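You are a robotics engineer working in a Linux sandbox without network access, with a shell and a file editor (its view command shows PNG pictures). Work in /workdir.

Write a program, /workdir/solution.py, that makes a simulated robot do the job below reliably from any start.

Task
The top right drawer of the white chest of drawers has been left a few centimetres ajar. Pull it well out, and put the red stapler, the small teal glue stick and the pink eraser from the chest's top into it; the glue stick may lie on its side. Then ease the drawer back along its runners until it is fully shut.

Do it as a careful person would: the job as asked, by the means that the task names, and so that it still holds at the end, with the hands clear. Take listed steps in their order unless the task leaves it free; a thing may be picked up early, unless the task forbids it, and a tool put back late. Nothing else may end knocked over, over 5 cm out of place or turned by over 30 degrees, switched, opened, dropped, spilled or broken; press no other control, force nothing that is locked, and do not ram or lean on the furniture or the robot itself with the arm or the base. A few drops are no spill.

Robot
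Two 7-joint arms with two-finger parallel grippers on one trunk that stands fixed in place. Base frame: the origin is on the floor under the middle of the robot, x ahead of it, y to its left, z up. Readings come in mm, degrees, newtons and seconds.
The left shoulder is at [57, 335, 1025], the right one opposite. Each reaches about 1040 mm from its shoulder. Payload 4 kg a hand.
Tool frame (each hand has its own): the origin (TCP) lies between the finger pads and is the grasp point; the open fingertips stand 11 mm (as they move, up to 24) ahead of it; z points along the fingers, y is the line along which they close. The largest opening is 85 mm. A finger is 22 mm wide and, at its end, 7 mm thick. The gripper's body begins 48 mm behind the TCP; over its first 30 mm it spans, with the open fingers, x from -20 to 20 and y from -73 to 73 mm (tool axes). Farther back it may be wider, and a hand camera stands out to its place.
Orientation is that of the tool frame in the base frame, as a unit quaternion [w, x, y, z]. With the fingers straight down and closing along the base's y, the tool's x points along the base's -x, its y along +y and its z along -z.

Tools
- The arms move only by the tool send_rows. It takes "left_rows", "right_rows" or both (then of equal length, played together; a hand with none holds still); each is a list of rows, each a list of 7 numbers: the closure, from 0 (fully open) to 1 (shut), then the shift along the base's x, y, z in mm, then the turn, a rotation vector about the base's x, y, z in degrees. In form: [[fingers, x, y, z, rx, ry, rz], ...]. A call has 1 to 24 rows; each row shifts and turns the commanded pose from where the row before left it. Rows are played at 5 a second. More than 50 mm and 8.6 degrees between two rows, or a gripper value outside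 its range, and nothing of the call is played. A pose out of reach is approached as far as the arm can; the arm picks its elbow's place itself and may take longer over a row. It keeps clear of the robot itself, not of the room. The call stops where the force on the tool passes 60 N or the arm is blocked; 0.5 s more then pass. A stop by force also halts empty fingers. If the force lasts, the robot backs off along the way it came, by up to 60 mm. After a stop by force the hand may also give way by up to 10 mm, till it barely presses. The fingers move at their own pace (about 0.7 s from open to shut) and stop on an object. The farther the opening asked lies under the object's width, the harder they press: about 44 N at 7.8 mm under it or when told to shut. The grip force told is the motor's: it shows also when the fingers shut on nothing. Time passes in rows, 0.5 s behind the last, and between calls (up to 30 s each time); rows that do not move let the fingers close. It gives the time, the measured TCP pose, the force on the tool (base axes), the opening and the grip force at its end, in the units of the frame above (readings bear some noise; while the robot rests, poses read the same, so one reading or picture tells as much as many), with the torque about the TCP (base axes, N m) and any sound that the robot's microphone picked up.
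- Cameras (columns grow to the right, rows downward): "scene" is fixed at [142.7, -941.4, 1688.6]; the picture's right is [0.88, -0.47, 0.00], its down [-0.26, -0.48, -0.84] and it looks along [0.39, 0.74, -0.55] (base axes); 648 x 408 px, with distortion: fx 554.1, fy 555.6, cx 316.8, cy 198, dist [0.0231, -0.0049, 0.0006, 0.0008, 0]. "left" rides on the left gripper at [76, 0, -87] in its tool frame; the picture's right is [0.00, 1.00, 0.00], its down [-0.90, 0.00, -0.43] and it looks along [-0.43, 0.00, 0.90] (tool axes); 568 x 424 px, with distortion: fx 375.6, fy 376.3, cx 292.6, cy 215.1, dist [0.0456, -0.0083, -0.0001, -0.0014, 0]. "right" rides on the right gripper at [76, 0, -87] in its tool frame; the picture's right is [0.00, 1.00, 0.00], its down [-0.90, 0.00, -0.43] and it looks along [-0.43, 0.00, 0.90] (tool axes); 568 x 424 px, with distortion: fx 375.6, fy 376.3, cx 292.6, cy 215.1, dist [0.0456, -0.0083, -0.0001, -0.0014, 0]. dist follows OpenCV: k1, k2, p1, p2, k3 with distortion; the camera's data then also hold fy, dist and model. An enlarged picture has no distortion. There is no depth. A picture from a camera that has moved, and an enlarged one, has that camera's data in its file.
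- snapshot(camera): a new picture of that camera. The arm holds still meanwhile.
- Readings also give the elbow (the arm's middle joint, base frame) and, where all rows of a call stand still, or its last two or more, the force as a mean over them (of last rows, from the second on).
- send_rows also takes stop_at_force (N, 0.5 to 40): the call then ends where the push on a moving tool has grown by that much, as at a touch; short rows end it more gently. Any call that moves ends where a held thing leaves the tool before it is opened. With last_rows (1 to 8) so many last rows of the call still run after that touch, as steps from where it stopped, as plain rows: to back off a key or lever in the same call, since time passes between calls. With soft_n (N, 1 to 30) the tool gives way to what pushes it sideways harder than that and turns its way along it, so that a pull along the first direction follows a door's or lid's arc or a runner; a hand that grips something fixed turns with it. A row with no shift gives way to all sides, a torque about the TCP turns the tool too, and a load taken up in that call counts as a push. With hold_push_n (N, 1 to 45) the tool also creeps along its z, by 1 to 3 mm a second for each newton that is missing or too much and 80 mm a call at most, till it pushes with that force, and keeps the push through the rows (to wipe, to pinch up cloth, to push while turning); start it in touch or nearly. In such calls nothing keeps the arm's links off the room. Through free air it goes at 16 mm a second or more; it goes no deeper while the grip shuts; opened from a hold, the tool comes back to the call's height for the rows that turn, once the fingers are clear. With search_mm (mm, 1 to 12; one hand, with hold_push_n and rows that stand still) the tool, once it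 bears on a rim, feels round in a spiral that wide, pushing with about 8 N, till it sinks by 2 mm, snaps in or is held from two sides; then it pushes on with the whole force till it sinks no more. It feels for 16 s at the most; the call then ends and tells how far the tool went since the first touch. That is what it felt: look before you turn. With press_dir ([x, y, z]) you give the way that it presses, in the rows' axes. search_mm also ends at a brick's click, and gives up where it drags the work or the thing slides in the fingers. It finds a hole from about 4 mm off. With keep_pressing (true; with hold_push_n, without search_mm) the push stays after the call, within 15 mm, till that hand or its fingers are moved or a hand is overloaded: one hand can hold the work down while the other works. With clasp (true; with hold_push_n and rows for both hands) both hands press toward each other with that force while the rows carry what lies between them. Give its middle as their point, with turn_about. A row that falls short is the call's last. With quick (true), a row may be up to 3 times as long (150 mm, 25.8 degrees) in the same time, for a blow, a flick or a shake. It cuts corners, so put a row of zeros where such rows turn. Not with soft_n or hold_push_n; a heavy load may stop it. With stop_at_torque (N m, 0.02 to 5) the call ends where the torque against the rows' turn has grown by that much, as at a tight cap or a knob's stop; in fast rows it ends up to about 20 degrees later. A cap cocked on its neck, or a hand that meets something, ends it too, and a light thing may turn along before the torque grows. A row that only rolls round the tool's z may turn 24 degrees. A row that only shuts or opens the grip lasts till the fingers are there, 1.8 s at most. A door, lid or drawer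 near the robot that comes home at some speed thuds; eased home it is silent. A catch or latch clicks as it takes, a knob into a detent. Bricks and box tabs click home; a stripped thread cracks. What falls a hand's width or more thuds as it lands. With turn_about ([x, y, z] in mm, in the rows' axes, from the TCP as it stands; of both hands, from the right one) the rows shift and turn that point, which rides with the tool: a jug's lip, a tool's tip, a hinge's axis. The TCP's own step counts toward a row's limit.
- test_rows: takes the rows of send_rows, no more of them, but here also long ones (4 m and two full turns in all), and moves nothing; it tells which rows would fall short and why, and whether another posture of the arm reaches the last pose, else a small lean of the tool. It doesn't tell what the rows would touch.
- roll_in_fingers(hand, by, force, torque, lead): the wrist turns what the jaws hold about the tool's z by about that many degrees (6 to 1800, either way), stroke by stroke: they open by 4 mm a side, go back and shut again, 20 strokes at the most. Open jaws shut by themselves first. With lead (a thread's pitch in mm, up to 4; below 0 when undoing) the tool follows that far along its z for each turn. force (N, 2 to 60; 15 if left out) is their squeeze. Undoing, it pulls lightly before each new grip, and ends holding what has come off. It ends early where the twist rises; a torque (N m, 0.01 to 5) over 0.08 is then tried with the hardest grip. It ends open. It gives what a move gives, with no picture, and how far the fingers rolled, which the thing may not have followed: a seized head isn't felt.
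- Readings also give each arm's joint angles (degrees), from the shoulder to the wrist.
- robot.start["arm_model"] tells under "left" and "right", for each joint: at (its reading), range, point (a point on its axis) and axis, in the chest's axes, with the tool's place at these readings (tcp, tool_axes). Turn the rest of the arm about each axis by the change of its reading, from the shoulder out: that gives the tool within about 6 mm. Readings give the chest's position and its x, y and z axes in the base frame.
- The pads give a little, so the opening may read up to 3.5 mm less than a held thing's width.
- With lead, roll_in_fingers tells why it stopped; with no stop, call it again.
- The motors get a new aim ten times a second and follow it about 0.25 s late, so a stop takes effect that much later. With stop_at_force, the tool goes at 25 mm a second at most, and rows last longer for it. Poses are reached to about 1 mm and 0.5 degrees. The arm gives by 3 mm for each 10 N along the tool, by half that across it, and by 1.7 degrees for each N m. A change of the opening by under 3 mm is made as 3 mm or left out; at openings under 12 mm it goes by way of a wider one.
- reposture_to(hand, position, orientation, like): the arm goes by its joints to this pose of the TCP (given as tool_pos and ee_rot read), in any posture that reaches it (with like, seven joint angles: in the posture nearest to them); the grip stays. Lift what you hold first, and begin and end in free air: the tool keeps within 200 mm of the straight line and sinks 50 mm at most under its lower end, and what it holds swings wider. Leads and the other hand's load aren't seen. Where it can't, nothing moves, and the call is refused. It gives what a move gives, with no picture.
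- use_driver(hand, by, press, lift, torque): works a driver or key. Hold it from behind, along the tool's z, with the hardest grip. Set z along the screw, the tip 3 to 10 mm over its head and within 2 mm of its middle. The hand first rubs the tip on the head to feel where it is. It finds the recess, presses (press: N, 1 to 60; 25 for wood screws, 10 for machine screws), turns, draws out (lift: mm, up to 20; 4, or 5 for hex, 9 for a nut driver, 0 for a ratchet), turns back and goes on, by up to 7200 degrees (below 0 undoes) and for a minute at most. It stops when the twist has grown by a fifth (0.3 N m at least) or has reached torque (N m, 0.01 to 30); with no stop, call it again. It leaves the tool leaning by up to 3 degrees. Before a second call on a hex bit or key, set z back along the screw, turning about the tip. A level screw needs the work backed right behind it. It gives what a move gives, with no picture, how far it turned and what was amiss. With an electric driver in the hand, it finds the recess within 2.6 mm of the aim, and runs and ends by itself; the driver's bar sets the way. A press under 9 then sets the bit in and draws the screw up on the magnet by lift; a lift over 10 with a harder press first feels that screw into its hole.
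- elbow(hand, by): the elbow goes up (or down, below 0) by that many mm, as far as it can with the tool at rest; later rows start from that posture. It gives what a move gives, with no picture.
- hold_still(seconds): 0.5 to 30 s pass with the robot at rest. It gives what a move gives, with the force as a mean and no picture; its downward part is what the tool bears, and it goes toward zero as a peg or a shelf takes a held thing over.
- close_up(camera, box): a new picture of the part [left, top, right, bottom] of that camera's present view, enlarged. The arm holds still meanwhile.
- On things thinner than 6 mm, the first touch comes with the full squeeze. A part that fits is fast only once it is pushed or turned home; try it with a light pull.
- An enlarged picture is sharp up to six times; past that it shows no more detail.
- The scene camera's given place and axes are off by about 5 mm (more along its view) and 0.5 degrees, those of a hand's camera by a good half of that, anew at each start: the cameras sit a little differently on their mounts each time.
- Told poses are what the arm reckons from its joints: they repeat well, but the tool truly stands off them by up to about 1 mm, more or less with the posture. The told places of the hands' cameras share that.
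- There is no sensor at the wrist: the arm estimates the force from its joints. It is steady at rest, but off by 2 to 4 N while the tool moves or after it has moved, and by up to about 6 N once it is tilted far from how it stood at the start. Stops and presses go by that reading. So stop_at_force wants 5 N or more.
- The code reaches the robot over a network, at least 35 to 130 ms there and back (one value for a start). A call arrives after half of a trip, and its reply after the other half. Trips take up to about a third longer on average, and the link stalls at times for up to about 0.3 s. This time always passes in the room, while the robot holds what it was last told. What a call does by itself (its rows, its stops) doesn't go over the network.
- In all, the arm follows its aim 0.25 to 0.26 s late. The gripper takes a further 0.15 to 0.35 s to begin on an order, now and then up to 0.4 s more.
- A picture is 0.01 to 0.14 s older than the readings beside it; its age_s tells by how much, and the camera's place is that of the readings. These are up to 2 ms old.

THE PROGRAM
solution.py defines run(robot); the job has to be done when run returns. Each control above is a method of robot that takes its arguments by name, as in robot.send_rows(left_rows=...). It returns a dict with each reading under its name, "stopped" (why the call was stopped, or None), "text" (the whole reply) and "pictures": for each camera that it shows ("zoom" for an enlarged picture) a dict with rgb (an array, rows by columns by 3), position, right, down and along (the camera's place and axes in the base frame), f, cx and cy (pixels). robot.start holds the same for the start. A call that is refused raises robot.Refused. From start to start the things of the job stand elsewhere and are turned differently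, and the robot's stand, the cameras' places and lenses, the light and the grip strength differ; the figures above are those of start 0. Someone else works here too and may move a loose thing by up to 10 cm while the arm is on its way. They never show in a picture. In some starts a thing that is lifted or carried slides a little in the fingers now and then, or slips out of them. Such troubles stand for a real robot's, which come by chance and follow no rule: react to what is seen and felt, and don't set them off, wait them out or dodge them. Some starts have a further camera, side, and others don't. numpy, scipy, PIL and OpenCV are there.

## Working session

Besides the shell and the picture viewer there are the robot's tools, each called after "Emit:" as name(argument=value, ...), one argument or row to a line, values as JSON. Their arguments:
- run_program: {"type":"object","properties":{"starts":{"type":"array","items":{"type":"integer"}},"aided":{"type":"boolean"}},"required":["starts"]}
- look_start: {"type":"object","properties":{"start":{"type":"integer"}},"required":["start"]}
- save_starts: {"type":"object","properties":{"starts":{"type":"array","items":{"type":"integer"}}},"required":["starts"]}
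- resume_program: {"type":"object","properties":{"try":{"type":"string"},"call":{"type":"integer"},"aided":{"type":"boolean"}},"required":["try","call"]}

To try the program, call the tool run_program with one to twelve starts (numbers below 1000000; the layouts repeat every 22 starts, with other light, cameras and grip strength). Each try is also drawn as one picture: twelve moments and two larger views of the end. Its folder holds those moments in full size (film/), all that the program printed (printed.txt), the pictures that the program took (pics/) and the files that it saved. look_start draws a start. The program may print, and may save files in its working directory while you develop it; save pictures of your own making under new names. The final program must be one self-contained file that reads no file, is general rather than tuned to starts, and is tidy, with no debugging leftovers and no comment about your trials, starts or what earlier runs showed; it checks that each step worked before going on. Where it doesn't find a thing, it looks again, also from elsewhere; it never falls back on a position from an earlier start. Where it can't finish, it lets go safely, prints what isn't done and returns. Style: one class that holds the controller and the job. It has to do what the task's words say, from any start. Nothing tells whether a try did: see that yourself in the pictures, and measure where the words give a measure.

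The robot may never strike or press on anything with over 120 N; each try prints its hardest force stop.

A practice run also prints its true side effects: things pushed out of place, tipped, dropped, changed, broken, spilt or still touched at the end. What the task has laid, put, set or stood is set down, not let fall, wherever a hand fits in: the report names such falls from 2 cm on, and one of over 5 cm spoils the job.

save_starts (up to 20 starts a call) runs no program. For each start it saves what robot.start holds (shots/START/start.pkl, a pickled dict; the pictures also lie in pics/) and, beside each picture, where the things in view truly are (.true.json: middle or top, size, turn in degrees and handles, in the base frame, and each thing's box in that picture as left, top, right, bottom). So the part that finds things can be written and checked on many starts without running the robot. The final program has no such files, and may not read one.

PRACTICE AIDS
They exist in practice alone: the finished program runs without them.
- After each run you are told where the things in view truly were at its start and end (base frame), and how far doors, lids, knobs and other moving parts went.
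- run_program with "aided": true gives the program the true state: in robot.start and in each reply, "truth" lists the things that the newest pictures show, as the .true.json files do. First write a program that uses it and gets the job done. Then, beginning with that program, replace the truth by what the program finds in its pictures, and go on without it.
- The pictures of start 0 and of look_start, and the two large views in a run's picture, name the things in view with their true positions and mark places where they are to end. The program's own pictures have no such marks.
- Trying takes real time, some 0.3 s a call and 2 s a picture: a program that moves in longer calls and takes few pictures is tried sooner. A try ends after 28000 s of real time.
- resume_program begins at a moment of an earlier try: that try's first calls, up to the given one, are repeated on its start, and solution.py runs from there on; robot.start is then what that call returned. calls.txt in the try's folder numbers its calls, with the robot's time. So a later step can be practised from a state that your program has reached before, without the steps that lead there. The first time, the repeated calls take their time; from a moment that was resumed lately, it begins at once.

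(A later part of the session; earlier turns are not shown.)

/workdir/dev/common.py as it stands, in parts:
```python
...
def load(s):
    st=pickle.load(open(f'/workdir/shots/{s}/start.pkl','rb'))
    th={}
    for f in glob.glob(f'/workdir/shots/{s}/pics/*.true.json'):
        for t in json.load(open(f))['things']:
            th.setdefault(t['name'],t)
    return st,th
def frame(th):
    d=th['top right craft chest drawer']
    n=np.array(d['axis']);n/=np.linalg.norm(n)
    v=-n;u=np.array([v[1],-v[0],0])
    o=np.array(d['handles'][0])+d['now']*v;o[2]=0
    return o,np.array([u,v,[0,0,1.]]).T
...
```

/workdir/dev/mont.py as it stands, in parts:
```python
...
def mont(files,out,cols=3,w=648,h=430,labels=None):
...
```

View /workdir/dev/m1.png

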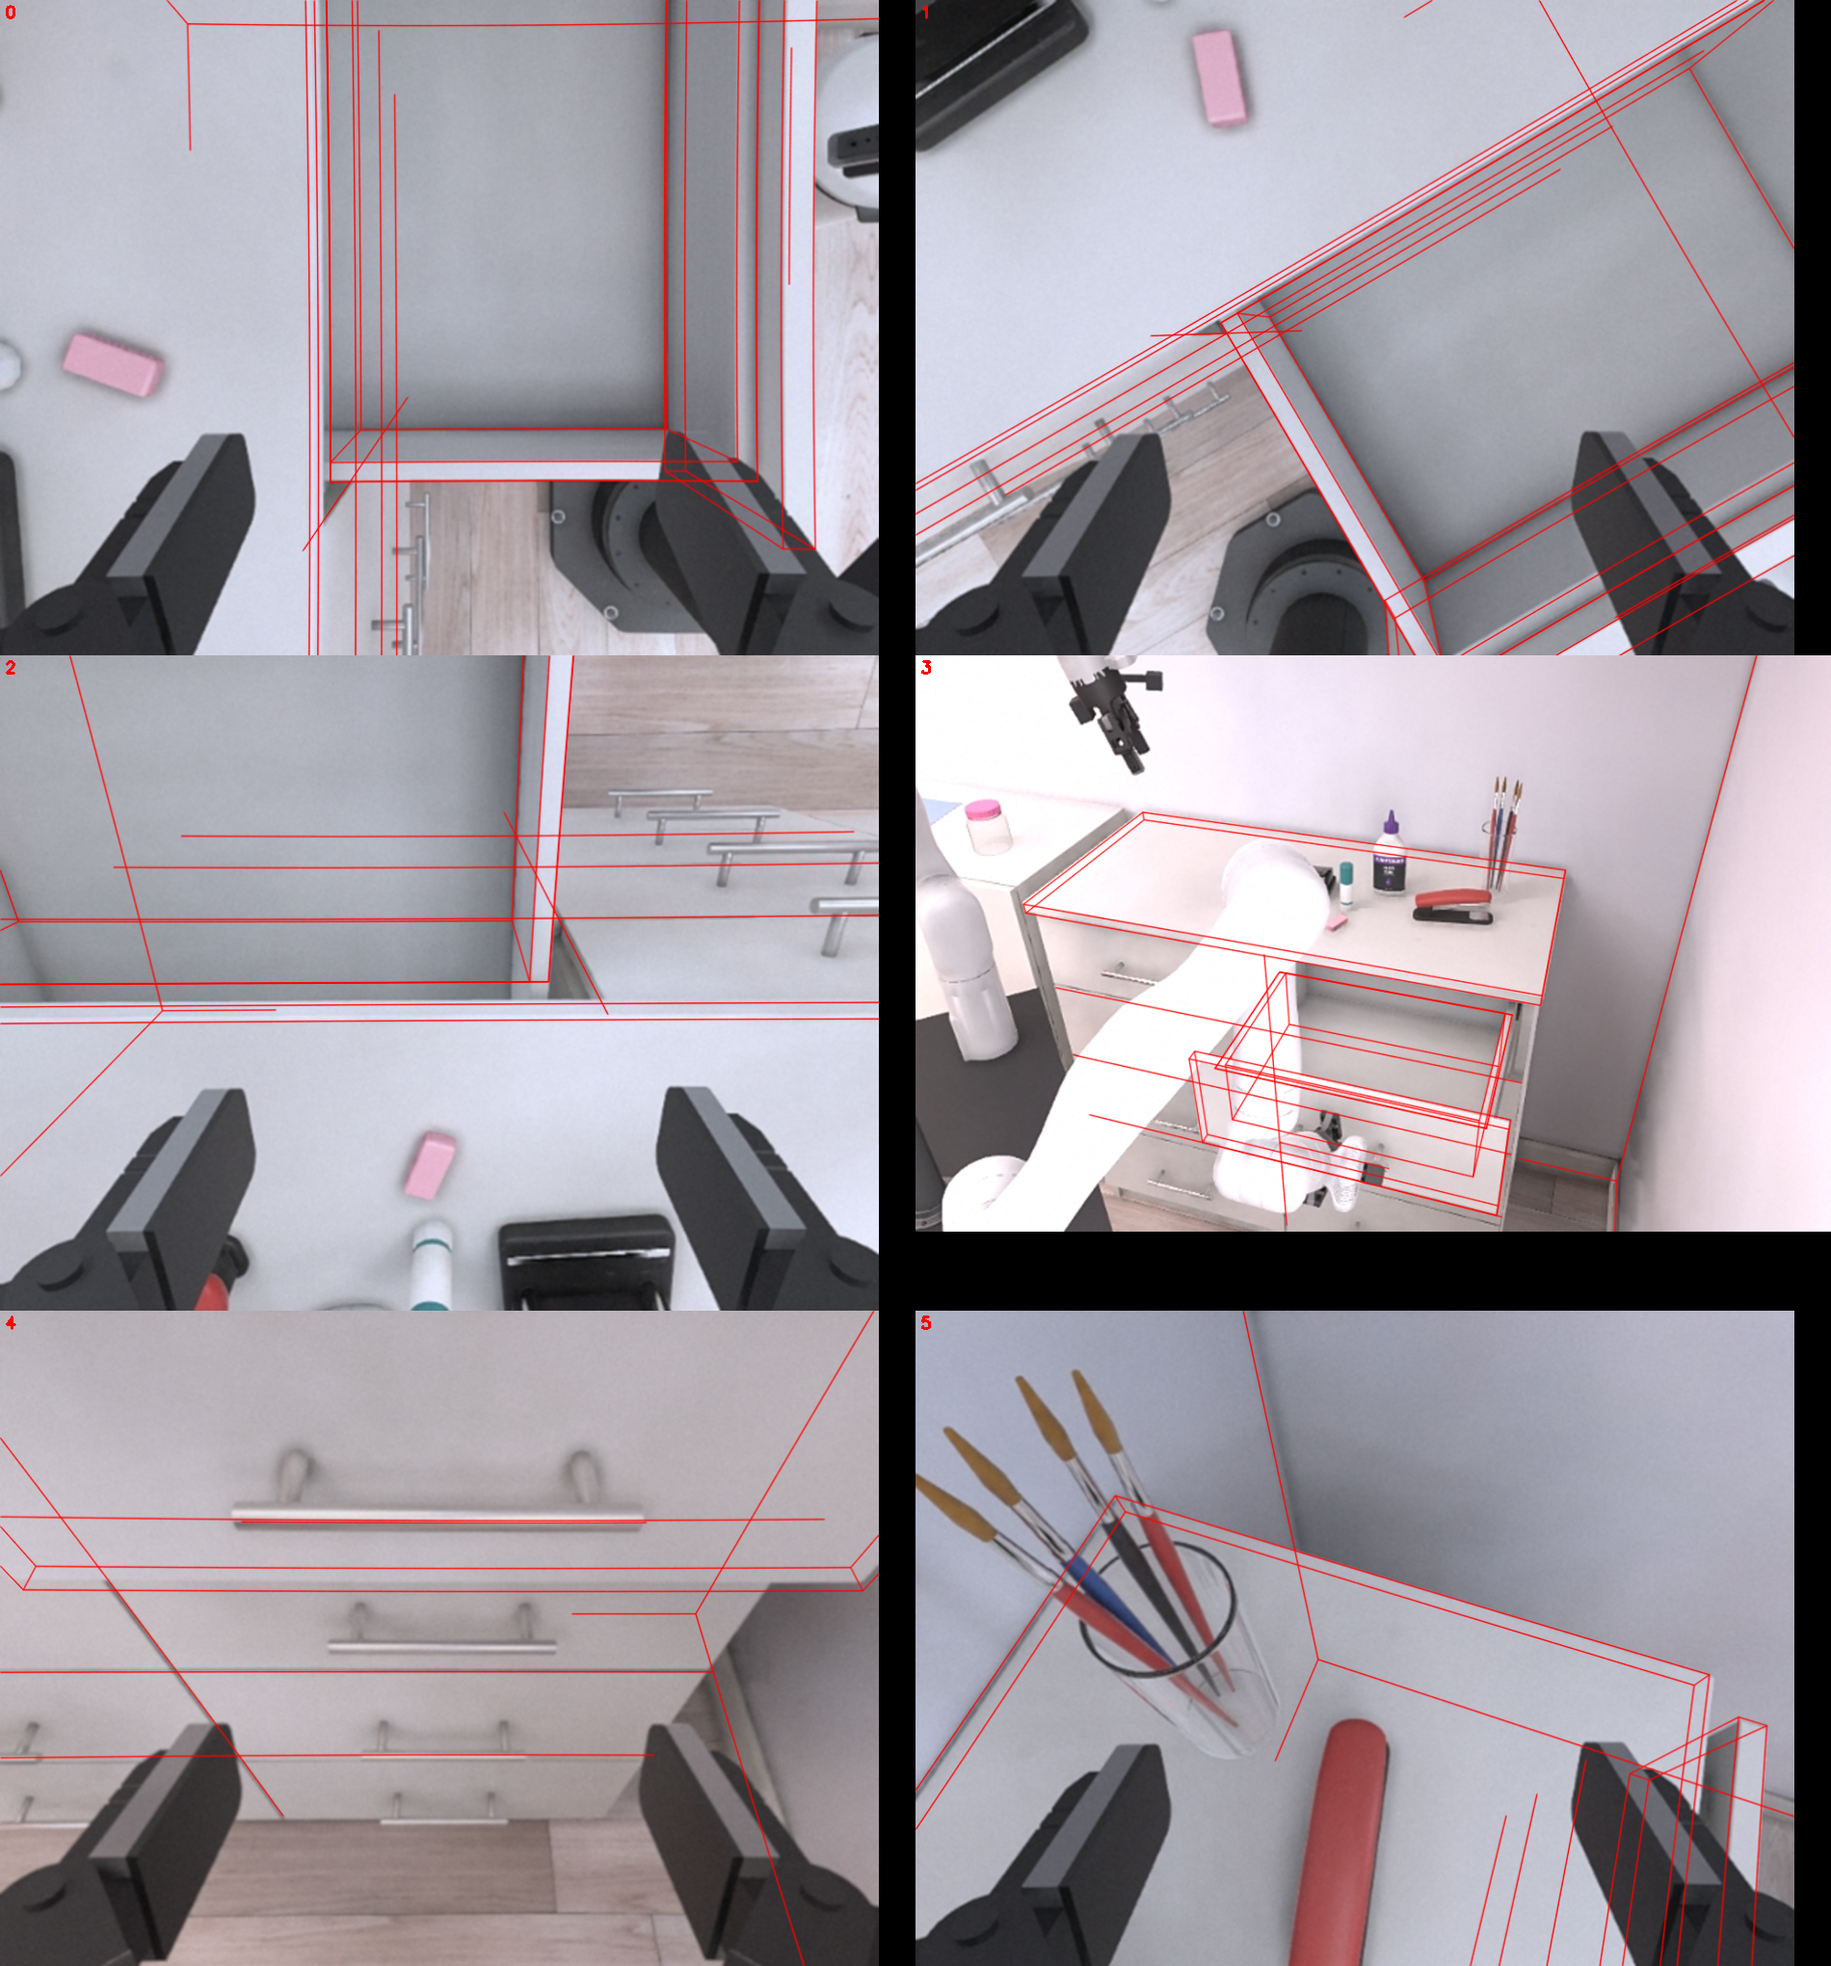

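```bash
cd /workdir; ls . dev runs shots/0 shots/0/pics; cat dev/common.py dev/explib.py dev/edge.py dev/a7.py dev/mont.py
```

```text
.:
dev
pics
runs
shots
solution.py
start0

dev:
a1.py
a2.py
a3.py
a4.py
a5.py
a6.py
a7.py
a8.py
a9.py
calib.pkl
common.py
edge.py
explib.py
kin.py
m1.png
m2.png
mont.py
summ.py

runs:
003_start0
004_start0
005_start15
005_start3
006_start0

shots/0:
pics
start.pkl

shots/0/pics:
000_left.json
000_left.png
000_left.true.json
000_right.json
000_right.png
000_right.true.json
000_scene.json
000_scene.png
000_scene.true.json
import json,glob,pickle,sys,numpy as np,cv2
def load(s):
    st=pickle.load(open(f'/workdir/shots/{s}/start.pkl','rb'))
    th={}
    for f in glob.glob(f'/workdir/shots/{s}/pics/*.true.json'):
        for t in json.load(open(f))['things']:
            th.setdefault(t['name'],t)
    return st,th
def frame(th):
    d=th['top right craft chest drawer']
    n=np.array(d['axis']);n/=np.linalg.norm(n)
    v=-n;u=np.array([v[1],-v[0],0])
    o=np.array(d['handles'][0])+d['now']*v;o[2]=0
    return o,np.array([u,v,[0,0,1.]]).T
def project(p,P):
    P=np.atleast_2d(P)-p['position']
    x=P@p['right'];y=P@p['down'];z=P@p['along']
    x=x/z;y=y/z
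    d=p.get('dist')
    if d is not None:
        r2=x*x+y*y;k=1+d[0]*r2+d[1]*r2*r2
        x,y=x*k+2*d[2]*x*y+d[3]*(r2+2*x*x),y*k+d[2]*(r2+2*y*y)+2*d[3]*x*y
    return np.c_[p['f']*x+p['cx'],p.get('fy',p['f'])*y+p['cy']]
def ray(p,uv):
    uv=np.atleast_2d(np.array(uv,float))
    K=np.array([[p['f'],0,p['cx']],[0,p.get('fy',p['f']),p['cy']],[0,0,1]])
    xy=cv2.undistortPoints(uv.reshape(-1,1,2),K,np.array(p.get('dist',np.zeros(5)),float)).reshape(-1,2)
    return xy[:,:1]*p['right']+xy[:,1:]*p['down']+p['along']
def loadpic(f):
    p=json.load(open(f.replace('.png','.json')))
    p={k:(np.array(v) if isinstance(v,list) else v) for k,v in p.items()}
    p['rgb']=cv2.imread(f)[:,:,::-1].copy()
    return p
import numpy as np, time, pickle
from scipy.spatial.transform import Rotation as Rot
np.set_printoptions(precision=1,suppress=True,linewidth=160)
def ori(tilt,head,spin=0):
    return Rot.from_euler('z',head,degrees=True)*Rot.from_euler('y',-tilt,degrees=True)*Rot.from_euler('x',180,degrees=True)*Rot.from_euler('z',spin,degrees=True)
def ik(h,p,R,sw=0):
    R=R.as_matrix();S=np.array([60,330 if h=='left' else -330,1024.8]);a,b,c=420.8,314.3,309.4
    W=np.array(p)-c*R[:,2];D=np.linalg.norm(W-S);n=(W-S)/D
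    e=np.array([0,0,1.])-n[2]*n;e/=np.linalg.norm(e);e=Rot.from_rotvec(n*np.radians(sw)).apply(e)
    l=(a*a-b*b+D*D)/(2*D);E=S+n*l+e*np.sqrt(max(a*a-l*l,1))
    d1=(E-S)/a;d2=(W-E)/np.linalg.norm(W-E);y=np.cross(d1,d2);y/=np.linalg.norm(y)
    R3=np.array([np.cross(y,d1),y,d1]).T;t4=np.arccos(d1@d2)
    def zyz(M,ref):
        t=np.array([np.arctan2(M[1,2],M[0,2]),np.arccos(np.clip(M[2,2],-1,1)),np.arctan2(M[2,1],-M[2,0])])
        if np.cos(t[0]-ref)<0:t=np.array([t[0]+np.pi,-t[1],t[2]+np.pi])
        return (t+np.pi)%(2*np.pi)-np.pi
    t=np.r_[zyz(R3,np.arctan2(n[1],n[0])),t4,zyz((R3@Rot.from_euler('y',t4).as_matrix()).T@R@np.diag([-1,-1,1]),0)]
    sg=np.array([-1,1,1,1,1,1,1] if h=='left' else [1,1,-1,1,-1,1,-1])
    return np.degrees(t*sg)
class X:
    def __init__(s,robot):
        s.robot=robot;s.r=robot.start;s.g={'left':0.,'right':0.};s.log=[]
        if 'truth' in s.r: s.th={t['name']:t for t in s.r['truth']}
    def pose(s,h):
        q=s.r[h+'_ee_rot'];return np.array(s.r[h+'_tool_pos']),Rot.from_quat([q[1],q[2],q[3],q[0]])
    def show(s,h,tag=''):
        r=s.r;extra=[l for l in r['text'].split('\n') if not l.startswith(('left_','right_','chest','clock')) and 'joints allow' not in l]
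        print(tag,h,'t',r['clock'],'p',r[h+'_tool_pos'],'q',r[h+'_joint angles'],'F',r[h+'_contact_force'],'T',r[h+'_wrist_torque'],'w',r[h+'_width'],r[h+'_grasp_force'],'STOP',r['stopped'],extra)
    def move(s,h,p,R=None,w=None,step=40,**kw):
        p0,R0=s.pose(h);R=R0 if R is None else R
        if w is not None: s.g[h]=1-w/85.
        d=np.array(p)-p0;w=(R*R0.inv()).as_rotvec(degrees=True)
        n=int(max(np.linalg.norm(d)/step,np.linalg.norm(w)/8,0))+1
        rows=[[s.g[h],*(d/n),*(w/n)]]*n;q0=s.r[h+'_joint angles']
        while rows:
            s.r=s.robot.send_rows(**{h+'_rows':rows[:24]},**kw);rows=rows[24:]
            if s.r['stopped']:break
        s.log.append((h,q0,d,w,n,s.r[h+'_joint angles']));s.show(h,'move')
    def rel(s,h,d,**kw): s.move(h,s.pose(h)[0]+np.array(d),**kw)
    def grip(s,h,w):
        s.g[h]=1-w/85.;s.r=s.robot.send_rows(**{h+'_rows':[[s.g[h],0,0,0,0,0,0]]});s.show(h,'grip')
    def go(s,h,p,R,sw=0):
        q=R.as_quat();like=ik(h,p,R,sw);print('like',like)
        try:
            s.r=s.robot.reposture_to(hand=h,position=list(map(float,p)),orientation=[q[3],q[0],q[1],q[2]],like=like.tolist());s.show(h,'go')
        except s.robot.Refused as e: print('REFUSED',e)
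    def snap(s,c):
        r=s.robot.snapshot(camera=c)
        if 'truth' in r: s.th.update({t['name']:t for t in r['truth']})
        return r['pictures'][c]
    def zoom(s,c,P,half):
        p=s.r['pictures'][c] if c in s.r.get('pictures',{}) else s.robot.start['pictures'][c]
        d=np.array(P)-p['position'];z=d@p['along'];u=p['f']*(d@p['right'])/z+p['cx'];v=p['f']*(d@p['down'])/z+p['cy'];k=half*p['f']/z
        H,W=p['rgb'].shape[:2]
        return s.robot.close_up(camera=c,box=[int(max(u-k,0)),int(max(v-k,0)),int(min(u+k,W)),int(min(v+k,H))])['pictures']['zoom']
    def frame(s):
        d=s.th['top right craft chest drawer'];n=np.array(d['axis']);n/=np.linalg.norm(n);v=-n;u=np.array([v[1],-v[0],0])
        s.o=np.array(d['handles'][0])+d['now']*v;s.o[2]=0;s.C=np.array([u,v,[0,0,1.]]).T;s.yaw=np.degrees(np.arctan2(u[1],u[0]))
    def B(s,u,v,z): return s.o+s.C@np.array([u,v,z])
from common import *
from scipy.spatial.transform import Rotation as Rot
from scipy.ndimage import gaussian_filter1d
def mk(p):
    g=np.log(cv2.GaussianBlur(p['rgb'].astype(np.float32).mean(2),(0,0),.7)+30)
    return dict(p,axes=np.array([p['right'],p['down'],p['along']]),grey=g)
def corr(v,c):
    A=Rot.from_rotvec(c[3:],degrees=True).as_matrix().T@v['axes']
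    return dict(v,position=v['position']+c[:3]@v['axes'],axes=A,right=A[0],down=A[1],along=A[2])
def pieces(E,L):
    out=[]
    for a,b,d in E:
        a,b=np.array(a,float),np.array(b,float);n=max(1,round(np.linalg.norm(b-a)/L))
        for i in range(n): out.append([a+(b-a)*i/n,a+(b-a)*(i+1)/n,a+(b-a)*(i+.5)/n+np.array(d)*.5])
    return np.array(out)
def search(v,Q,rng):
    uv=project(v,Q.reshape(-1,3)).reshape(-1,3,2);a,b,d=uv[:,0],uv[:,1],uv[:,2];m=(a+b)/2;t=b-a
    n=np.c_[-t[:,1],t[:,0]];n/=np.linalg.norm(n,axis=1)[:,None]+1e-9
    mid=project(v,Q[:,:2].mean(1))
    n*=np.sign(((d-mid)*n).sum(1))[:,None]
    s=np.arange(-rng-1,rng+1.01,.5)
    G=mid[:,None,None]+np.linspace(-.4,.4,7)[None,:,None,None]*t[:,None,None]+s[None,None,:,None]*n[:,None,None]
    G=G.astype(np.float32).reshape(len(Q),-1,2)
    pr=cv2.remap(v['grey'],G[...,0],G[...,1],cv2.INTER_LINEAR,borderMode=cv2.BORDER_REPLICATE).reshape(len(Q),7,-1).mean(1)
    g=(pr[:,:-4]-pr[:,4:]);s=s[2:-2]
    k=np.clip((g*(1-.5*(s/rng)**2)).argmax(1),1,len(s)-2);i=np.arange(len(Q))
    y0,y1,y2=g[i,k-1],g[i,k],g[i,k+1];off=s[k]+.5*np.clip((y0-y2)/(2*(y0-2*y1+y2)-1e-9),-1,1)
    H,W=v['grey'].shape;ok=(mid>2).all(1)&(mid[:,0]<W-2)&(mid[:,1]<H-2)
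    return mid+off[:,None]*n,n,np.clip(y1/.12,0,1)*ok
def finger_edges(p,w=85.2):
    a,b,r,tx,tz,ez,X=p;y=w/2;E=[]
    for s in(1,-1):
        E+=[((X,s*(y+a),-24),(X,s*(y+a),6),(0,-s,0)),((X,s*(y+b),-24),(X,s*(y+b),0),(0,s,0)),
            ((X,s*(y+2.5),r),(X,s*(y+6),r),(0,0,-1)),((tx,s*(y+.5),tz),(tx,s*(y+5.5),tz),(0,0,-1)),
            ((-6,s*y,ez),(7,s*y,ez),(0,s,0)),((-X,s*y,-20),(-X,s*y,4),(1,0,0))]
    return E
def toolpose(v):
    Rc=np.array([[0,1,0],[-.9023,0,-.4311],[-.4311,0,.9023]]);R=v['axes'].T@Rc
    return v['position']-R@[76.7,0,-87.4],R
from edge import *
from scipy.optimize import least_squares
np.set_printoptions(precision=2,suppress=True,linewidth=150)
p=np.array([1.4,7,-26.5,10,10,10.5,11])
V=[]
for s in range(22):
    st,th=load(s)
    for h in('left','right'): V.append(mk(st['pictures'][h]))
sig=np.array([1.5,1.5,2.5,.2,.2,.2])
def Qof(v,p):
    o,R=toolpose(v);return pieces(finger_edges(p),7)@R.T+o
def calib(v,p):
    c=np.zeros(6);Q=Qof(v,p);M=Q[:,:2].mean(1)
    for rng in(20,12,6,3,2):
        t,n,w=search(corr(v,c),Q,rng)
        f=lambda c:np.r_[w*((project(corr(v,c),M)-t)*n).sum(1)/max(rng/6,.4),c/sig]
        c=least_squares(f,c,loss='soft_l1').x
    r=((project(corr(v,c),M)-t)*n).sum(1)
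    return c,r,(t,n,w)
for it in range(4):
    out=[calib(v,p) for v in V];C=np.array([o[0] for o in out])
    print(p,C.mean(0),C.std(0),np.median(np.abs([o[1] for o in out])))
    cm=C.mean(0)
    def f(p):
        return np.concatenate([w*((project(corr(v,c-cm),Qof(v,p)[:,:2].mean(1))-t)*n).sum(1) for v,(c,r,(t,n,w)) in zip(V,out)]+[(p-[1.4,7,-26.5,10,10,10.5,11])*.5])
    p=least_squares(f,p,loss='soft_l1',f_scale=.5).x
print(np.c_[C,[np.median(abs(o[1])) for o in out],[np.mean(abs(o[1])<1) for o in out]])
print(np.median([o[1] for o in out],0))
pickle.dump(C,open('calib.pkl','wb'))
import sys,numpy as np,cv2
def mont(files,out,cols=3,w=648,h=430,labels=None):
    rows=(len(files)+cols-1)//cols
    M=np.zeros((rows*h,cols*w,3),np.uint8)
    for i,f in enumerate(files):
        im=cv2.imread(f) if isinstance(f,str) else f
        if im is None: continue
        s=min(w/im.shape[1],h/im.shape[0])
        im=cv2.resize(im,None,fx=s,fy=s,interpolation=cv2.INTER_AREA)
        im=im[:h,:w]
        r,c=divmod(i,cols)
        M[r*h:r*h+im.shape[0],c*w:c*w+im.shape[1]]=im
        l=labels[i] if labels else (f[-34:] if isinstance(f,str) else str(i))
        cv2.putText(M,l,(c*w+5,r*h+18),0,0.55,(0,0,255),2)
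    cv2.imwrite(out,M)
if __name__=='__main__':
    mont(sys.argv[3:],sys.argv[1],int(sys.argv[2]))
```

```bash
cd /workdir; cat dev/kin.py dev/a2.py dev/a5.py dev/a9.py dev/summ.py; cat shots/0/pics/*scene*.true.json | head -c 5000
```

```text
import numpy as np
from scipy.spatial.transform import Rotation as Rot
class Kin:
    def __init__(s,st,h):
        m=st['arm_model'][h];c=np.array(st['chest position'])
        s.at=np.radians(m['at']);s.pt=np.array(m['point'])+c;s.ax=np.array(m['axis']);s.ax/=np.linalg.norm(s.ax,axis=1)[:,None]
        s.tcp=np.array(m['tcp'])+c;s.R0=np.array(m['tool_axes']).T;s.lim=np.radians(m['range'])
    def fk(s,q):
        R=np.eye(3);t=np.zeros(3);P=[];A=[]
        for i in range(7):
            P.append(R@s.pt[i]+t);A.append(R@s.ax[i])
            Ri=Rot.from_rotvec(s.ax[i]*(q[i]-s.at[i])).as_matrix()
            t=R@(s.pt[i]-Ri@s.pt[i])+t;R=R@Ri
        return R@s.tcp+t,R@s.R0,np.array(P),np.array(A)
from common import *
def rect(p,o,R,G):
    P=G.reshape(-1,3)@R.T+o
    uv=project(p,P).reshape(G.shape[0],G.shape[1],2).astype(np.float32)
    ok=((P-p['position'])@p['along']).reshape(G.shape[:2])>50
    x=(P-p['position']);r=np.hypot(x@p['right'],x@p['down'])/(x@p['along']);ok&=(r<1.3).reshape(ok.shape)
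    im=cv2.remap(p['rgb'],uv[...,0],uv[...,1],cv2.INTER_LINEAR).astype(np.float32)
    h,w=p['rgb'].shape[:2]
    ok&=(uv[...,0]>0)&(uv[...,0]<w-1)&(uv[...,1]>0)&(uv[...,1]<h-1)
    im[~ok]=np.nan
    return im
def grid(im,x0,y0,sx,sy,step=100):
    im=np.ascontiguousarray(im)
    for x in range(-1500,1500,step):
        c=int((x-x0)/sx)
        if 0<=c<im.shape[1]: cv2.line(im,(c,0),(c,12),(255,0,0));cv2.putText(im,str(x),(c-15,25),0,.4,(255,0,0))
    for y in range(-1500,1500,step):
        c=int((y-y0)/sy)
        if 0<=c<im.shape[0]: cv2.line(im,(0,c),(12,c),(255,0,0));cv2.putText(im,str(y),(14,c+4),0,.4,(255,0,0))
    return im
if __name__=='__main__':
    U,V=np.meshgrid(np.arange(-900,500,1.),np.arange(600,-150,-1.))
    G=np.dstack([U,V,0*U+900]);A=[];B=[]
    U,Z=np.meshgrid(np.arange(-900,500,1.),np.arange(950,300,-1.))
    G2=np.dstack([U,0*U+35,Z])
    for s in range(22):
        st,th=load(s);o,R=frame(th)
        for c in('scene','side'):
            if c in st['pictures']:
                A.append(rect(st['pictures'][c],o,R,G).mean(2).astype(np.float16));B.append(rect(st['pictures'][c],o,R,G2).mean(2).astype(np.float16))
    f=lambda A:cv2.cvtColor(np.nan_to_num(np.nanmedian(np.array(A),0)).astype(np.uint8),cv2.COLOR_GRAY2BGR)
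    cv2.imwrite('m1.png',np.vstack([grid(f(A),-900,600,1,-1),grid(f(B),-900,950,1,-1)]))
from common import *
from mont import mont
def box(u0,u1,v0,v1,z0,z1):
    c=[(u,v,z) for u in(u0,u1) for v in(v0,v1) for z in(z0,z1)]
    return [(c[i],c[j]) for i in range(8) for j in range(i) if bin(i^j).count('1')==1]
def draw(p,o,R,segs,k=1,col=(0,0,255),im=None):
    if im is None: im=cv2.resize(p['rgb'][:,:,::-1],None,fx=k,fy=k,interpolation=cv2.INTER_CUBIC)
    for a,b in segs:
        P=np.linspace(a,b,60)@R.T+o
        d=P-p['position'];z=d@p['along'];ok=(z>20)&(np.hypot(d@p['right'],d@p['down'])<1.2*z)
        if ok.sum()>1: cv2.polylines(im,[(((project(p,P[ok])+.5)*k-.5)*16).astype(np.int32)],False,col,1,cv2.LINE_AA,4)
    return im
def model(d=60):
    S=box(-745,255,22,472,878,900)+box(-242,242,32-d,50-d,700,875)+box(-80,80,-6-d,6-d,780,792)+box(-212,212,50-d,440-d,720,850)
    for z in(700,505,310): S.append(((-735,32,z),(245,32,z)))
    S.append(((-245,32,100),(-245,32,875)))
    S+=[((430,480,0),(430,480,1500)),((430,480,0),(430,-1000,0))]
    return S
if __name__=='__main__':
    st,th=load(0);o,R=frame(th)
    ims=[]
    for f in['022_right','027_right','029_right','040_left','047_left','036_scene']:
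        p=loadpic(f'../runs/004_start0/pics/{f}.png');ims.append(draw(p,o,R,model(),1.6))
    mont(ims,'m1.png',2,950,680)
from edge import *
from a5 import box,draw
from mont import mont
C=pickle.load(open('calib.pkl','rb'))
st,th=load(0);o,R=frame(th)
def get(r,f):
    v=mk(loadpic(f'../runs/{r}_start0/pics/{f}.png'))
    return corr(v,C[0] if 'left' in f else C[1]) if 'zoom' not in f and 'scene' not in f else v
def model(d=60):
    S=box(-745,255,28.5,478,880,900)+box(-243,243,38.5-d,56.5-d,694,877)+[((-85,-d,786),(85,-d,786))]
    if d>100:S+=box(-211.5,211.5,56.5-d,28,850,850)+box(-199.5,199.5,68.5-d,28,730,850)
    for z in(693,506,319): S.append(((-732,38.5,z),(243,38.5,z)))
    S.append(((-244.5,38.5,100),(-244.5,38.5,875)))
    S+=[((510,490,0),(510,490,1500)),((510,490,0),(510,-1000,0)),((510,490,0),(255,490,0))]
    return S
ims=[draw(get('006',f),o,R,model(d),1.6) for f,d in(('025_left',294),('028_left',294),('030_left',294),('019_scene',294))]
ims+=[draw(get('004',f),o,R,model(),1.6) for f in('027_right','044_left')]
mont(ims,'m1.png',2,950,680)
import json,glob,pickle,sys,numpy as np
for s in map(int,sys.argv[1:]):
    st=pickle.load(open(f'shots/{s}/start.pkl','rb'))
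    th={}
    for f in glob.glob(f'shots/{s}/pics/*.true.json'):
        for t in json.load(open(f))['things']:
            th.setdefault(t['name'],t)
    print('==',s,'L',st['left_tool_pos'],'R',st['right_tool_pos'],'chest',st['chest position'],'scene',st['pictures']['scene']['position'],st['pictures']['scene']['f'], st['pictures']['side']['position'] if 'side' in st['pictures'] else None)
    for n,t in sorted(th.items()):
        print('   ',n,{k:v for k,v in t.items() if k not in('name','box','moves','tilt')})
{"time_s": 0.0, "things": [{"name": "top right craft chest drawer", "centre": [772.0, 73.0, 768.0], "handles": [[640.0, -59.0, 786.0]], "moves": "slides", "axis": [-0.71, -0.71, 0.0], "now": 60.0, "shut_open": [0.0, 343.0], "box": [238, 215, 435, 317]}, {"name": "glue stick", "centre": [722.0, 214.0, 948.0], "size": [25.0, 24.0, 97.0], "yaw": 158.0, "tilt": 0, "foot_top_z": [900.0, 997.0], "box": [300, 146, 309, 182]}, {"name": "top right craft chest drawer inside", "top": [813.0, 115.0, 730.0], "size": [399.0, 354.0], "yaw": -45.0}, {"name": "stapler", "centre": [884.0, 92.0, 916.0], "size": [150.0, 38.0, 32.0], "yaw": 146.0, "tilt": 0, "foot_top_z": [900.0, 932.0], "box": [352, 177, 409, 191]}, {"name": "eraser", "centre": [678.0, 169.0, 906.0], "size": [45.0, 20.0, 12.0], "yaw": -155.0, "tilt": 0, "foot_top_z": [900.0, 912.0], "box": [290, 183, 306, 196]}, {"name": "hole punch lever", "centre": [669.0, 307.0, 958.0], "handles": [[652.0, 287.0, 972.0]], "moves": "turns", "axis": [0.77, -0.64, 0.0], "pivot": [694.0, 337.0, 934.0], "now": -0.0, "shut_open": [0.0, 16.0], "box": [250, 146, 296, 156]}, {"name": "hole punch", "centre": [675.0, 315.0, 919.0], "size": [115.0, 105.0, 38.0], "yaw": -40.0, "tilt": 0, "foot_top_z": [900.0, 938.0], "box": [250, 150, 298,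 178]}, {"name": "top left craft chest drawer", "centre": [469.0, 461.0, 768.0], "handles": [[337.0, 329.0, 786.0]], "moves": "slides", "axis": [-0.71, -0.71, 0.0], "now": 0.0, "shut_open": [0.0, 343.0], "box": [85, 182, 250, 262]}]}
```

View /workdir/start0/pics/000_scene.png

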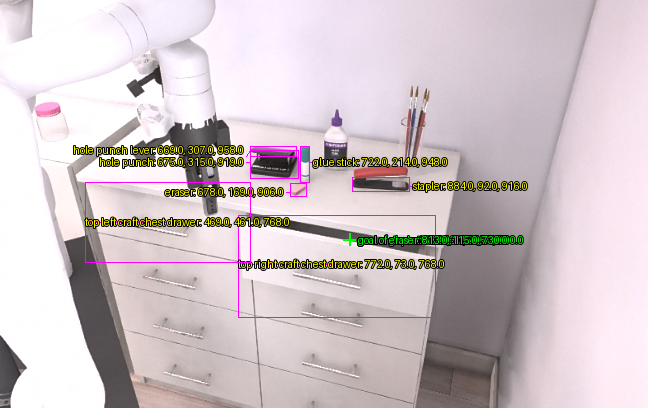

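```bash
cd /workdir/dev; cat > b1.py <<'E'
from common import *
from mont import mont
for s in range(22):
    st,th=load(s);o,R=frame(th);yaw=np.degrees(np.arctan2(R[1,0],R[0,0]))
    c=lambda n:((np.array(th[n]['centre'])-o)@R)[:2].round().astype(int).tolist()+[int((th[n]['yaw']-yaw+180)%360-180)] if n in th else None
    print(s,'yaw',round(yaw),'base',(-o@R)[:2].round().astype(int),'st',c('stapler'),'gl',c('glue stick'),'er',c('eraser'),'hp',c('hole punch'),'side' in st['pictures'],[n for n in th if not any(k in n for k in('stapler','glue st','eraser','punch','drawer'))])
mont([f'../shots/{s}/pics/000_scene.png' for s in range(22)],'m1.png',5,400,252,labels=[str(s) for s in range(22)])
E
python b1.py
```

```text
0 yaw -45 base [-494 -471] st [66, 219, -169] gl [-135, 191, -157] er [-134, 128, -110] hp [-240, 229, 5] False []
1 yaw -90 base [-244 -421] st [169, 208, -172] gl [-161, 340, 32] er [132, 58, 6] hp [-220, 229, 5] True ['glue bottle', 'art brush', 'tall glass']
2 yaw -45 base [-494 -472] st [101, 205, 8] gl [-29, 221, -5] er [-123, 103, 67] hp [-394, 303, 5] True ['glue bottle']
3 yaw -45 base [-494 -571] st [141, 98, -169] gl [-297, 271, -129] er [-178, 248, 112] hp None True []
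4 yaw -45 base [-494 -521] st [-69, 138, -172] gl [-511, 116, 23] er [-264, 189, 165] hp [-558, 229, 5] True []
5 yaw -45 base [-444 -472] st [187, 67, -163] gl [-373, 96, -75] er [-164, 248, -40] hp [-339, 228, 5] True []
6 yaw -45 base [-544 -471] st [-70, 50, -170] gl [-74, 163, 164] er [-313, 69, -173] hp [-487, 229, 5] True []
7 yaw -45 base [-294 -571] st [23, 274, -103] gl [-191, 199, 41] er [-152, 277, -48] hp None False ['glue bottle']
8 yaw -45 base [-494 -471] st [192, 135, 145] gl [89, 228, 170] er [-147, 217, 123] hp [-291, 229, 5] False []
9 yaw -45 base [-494 -521] st [-95, 96, 164] gl [-464, 88, -125] er [-255, 217, -56] hp [-461, 228, 5] False ['glue bottle']
10 yaw -45 base [-494 -521] st [161, 80, -45] gl [-120, 110, -7] er [-7, 66, 102] hp [-337, 229, 5] True []
11 yaw -45 base [-494 -472] st [6, 137, -101] gl [-461, 38, -88] er [-152, 168, -13] hp None False []
12 yaw -45 base [-544 -521] st [-54, 142, 71] gl [-477, 359, -15] er [-483, 143, 177] hp [-564, 228, 5] True []
13 yaw -45 base [-494 -521] st [135, 164, -108] gl [40, 172, 82] er [-126, 117, 121] hp [-276, 229, 5] True []
14 yaw -45 base [-443 -421] st [-291, 235, -40] gl [-517, 78, 50] er [-372, 127, -35] hp [-550, 228, 5] True ['glue bottle']
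15 yaw -45 base [-544 -471] st [129, 158, -157] gl [-270, 91, 5] er [-56, 192, 46] hp [-446, 229, 5] True []
16 yaw -45 base [-544 -521] st [179, 164, 21] gl [30, 149, 13] er [-247, 62, -68] hp None True []
17 yaw -45 base [-544 -471] st [166, 188, -105] gl [-117, 443, 146] er [-166, 103, 31] hp [-393, 309, 5] True []
18 yaw 0 base [-444 -471] st [91, 165, -22] gl [98, 87, 113] er [57, 262, -90] hp [-292, 229, 5] True ['glue bottle']
19 yaw -45 base [-494 -472] st [-124, 393, 29] gl [-275, 173, 109] er [-224, 84, -13] hp None True []
20 yaw -45 base [-444 -521] st [-93, 87, 107] gl [-274, 245, 163] er [-410, 118, -14] hp [-493, 229, 5] True []
21 yaw -45 base [-444 -472] st [-235, 250, 16] gl [-355, 110, -174] er [-98, 47, 171] hp [-528, 228, 5] False ['glue bottle']
```

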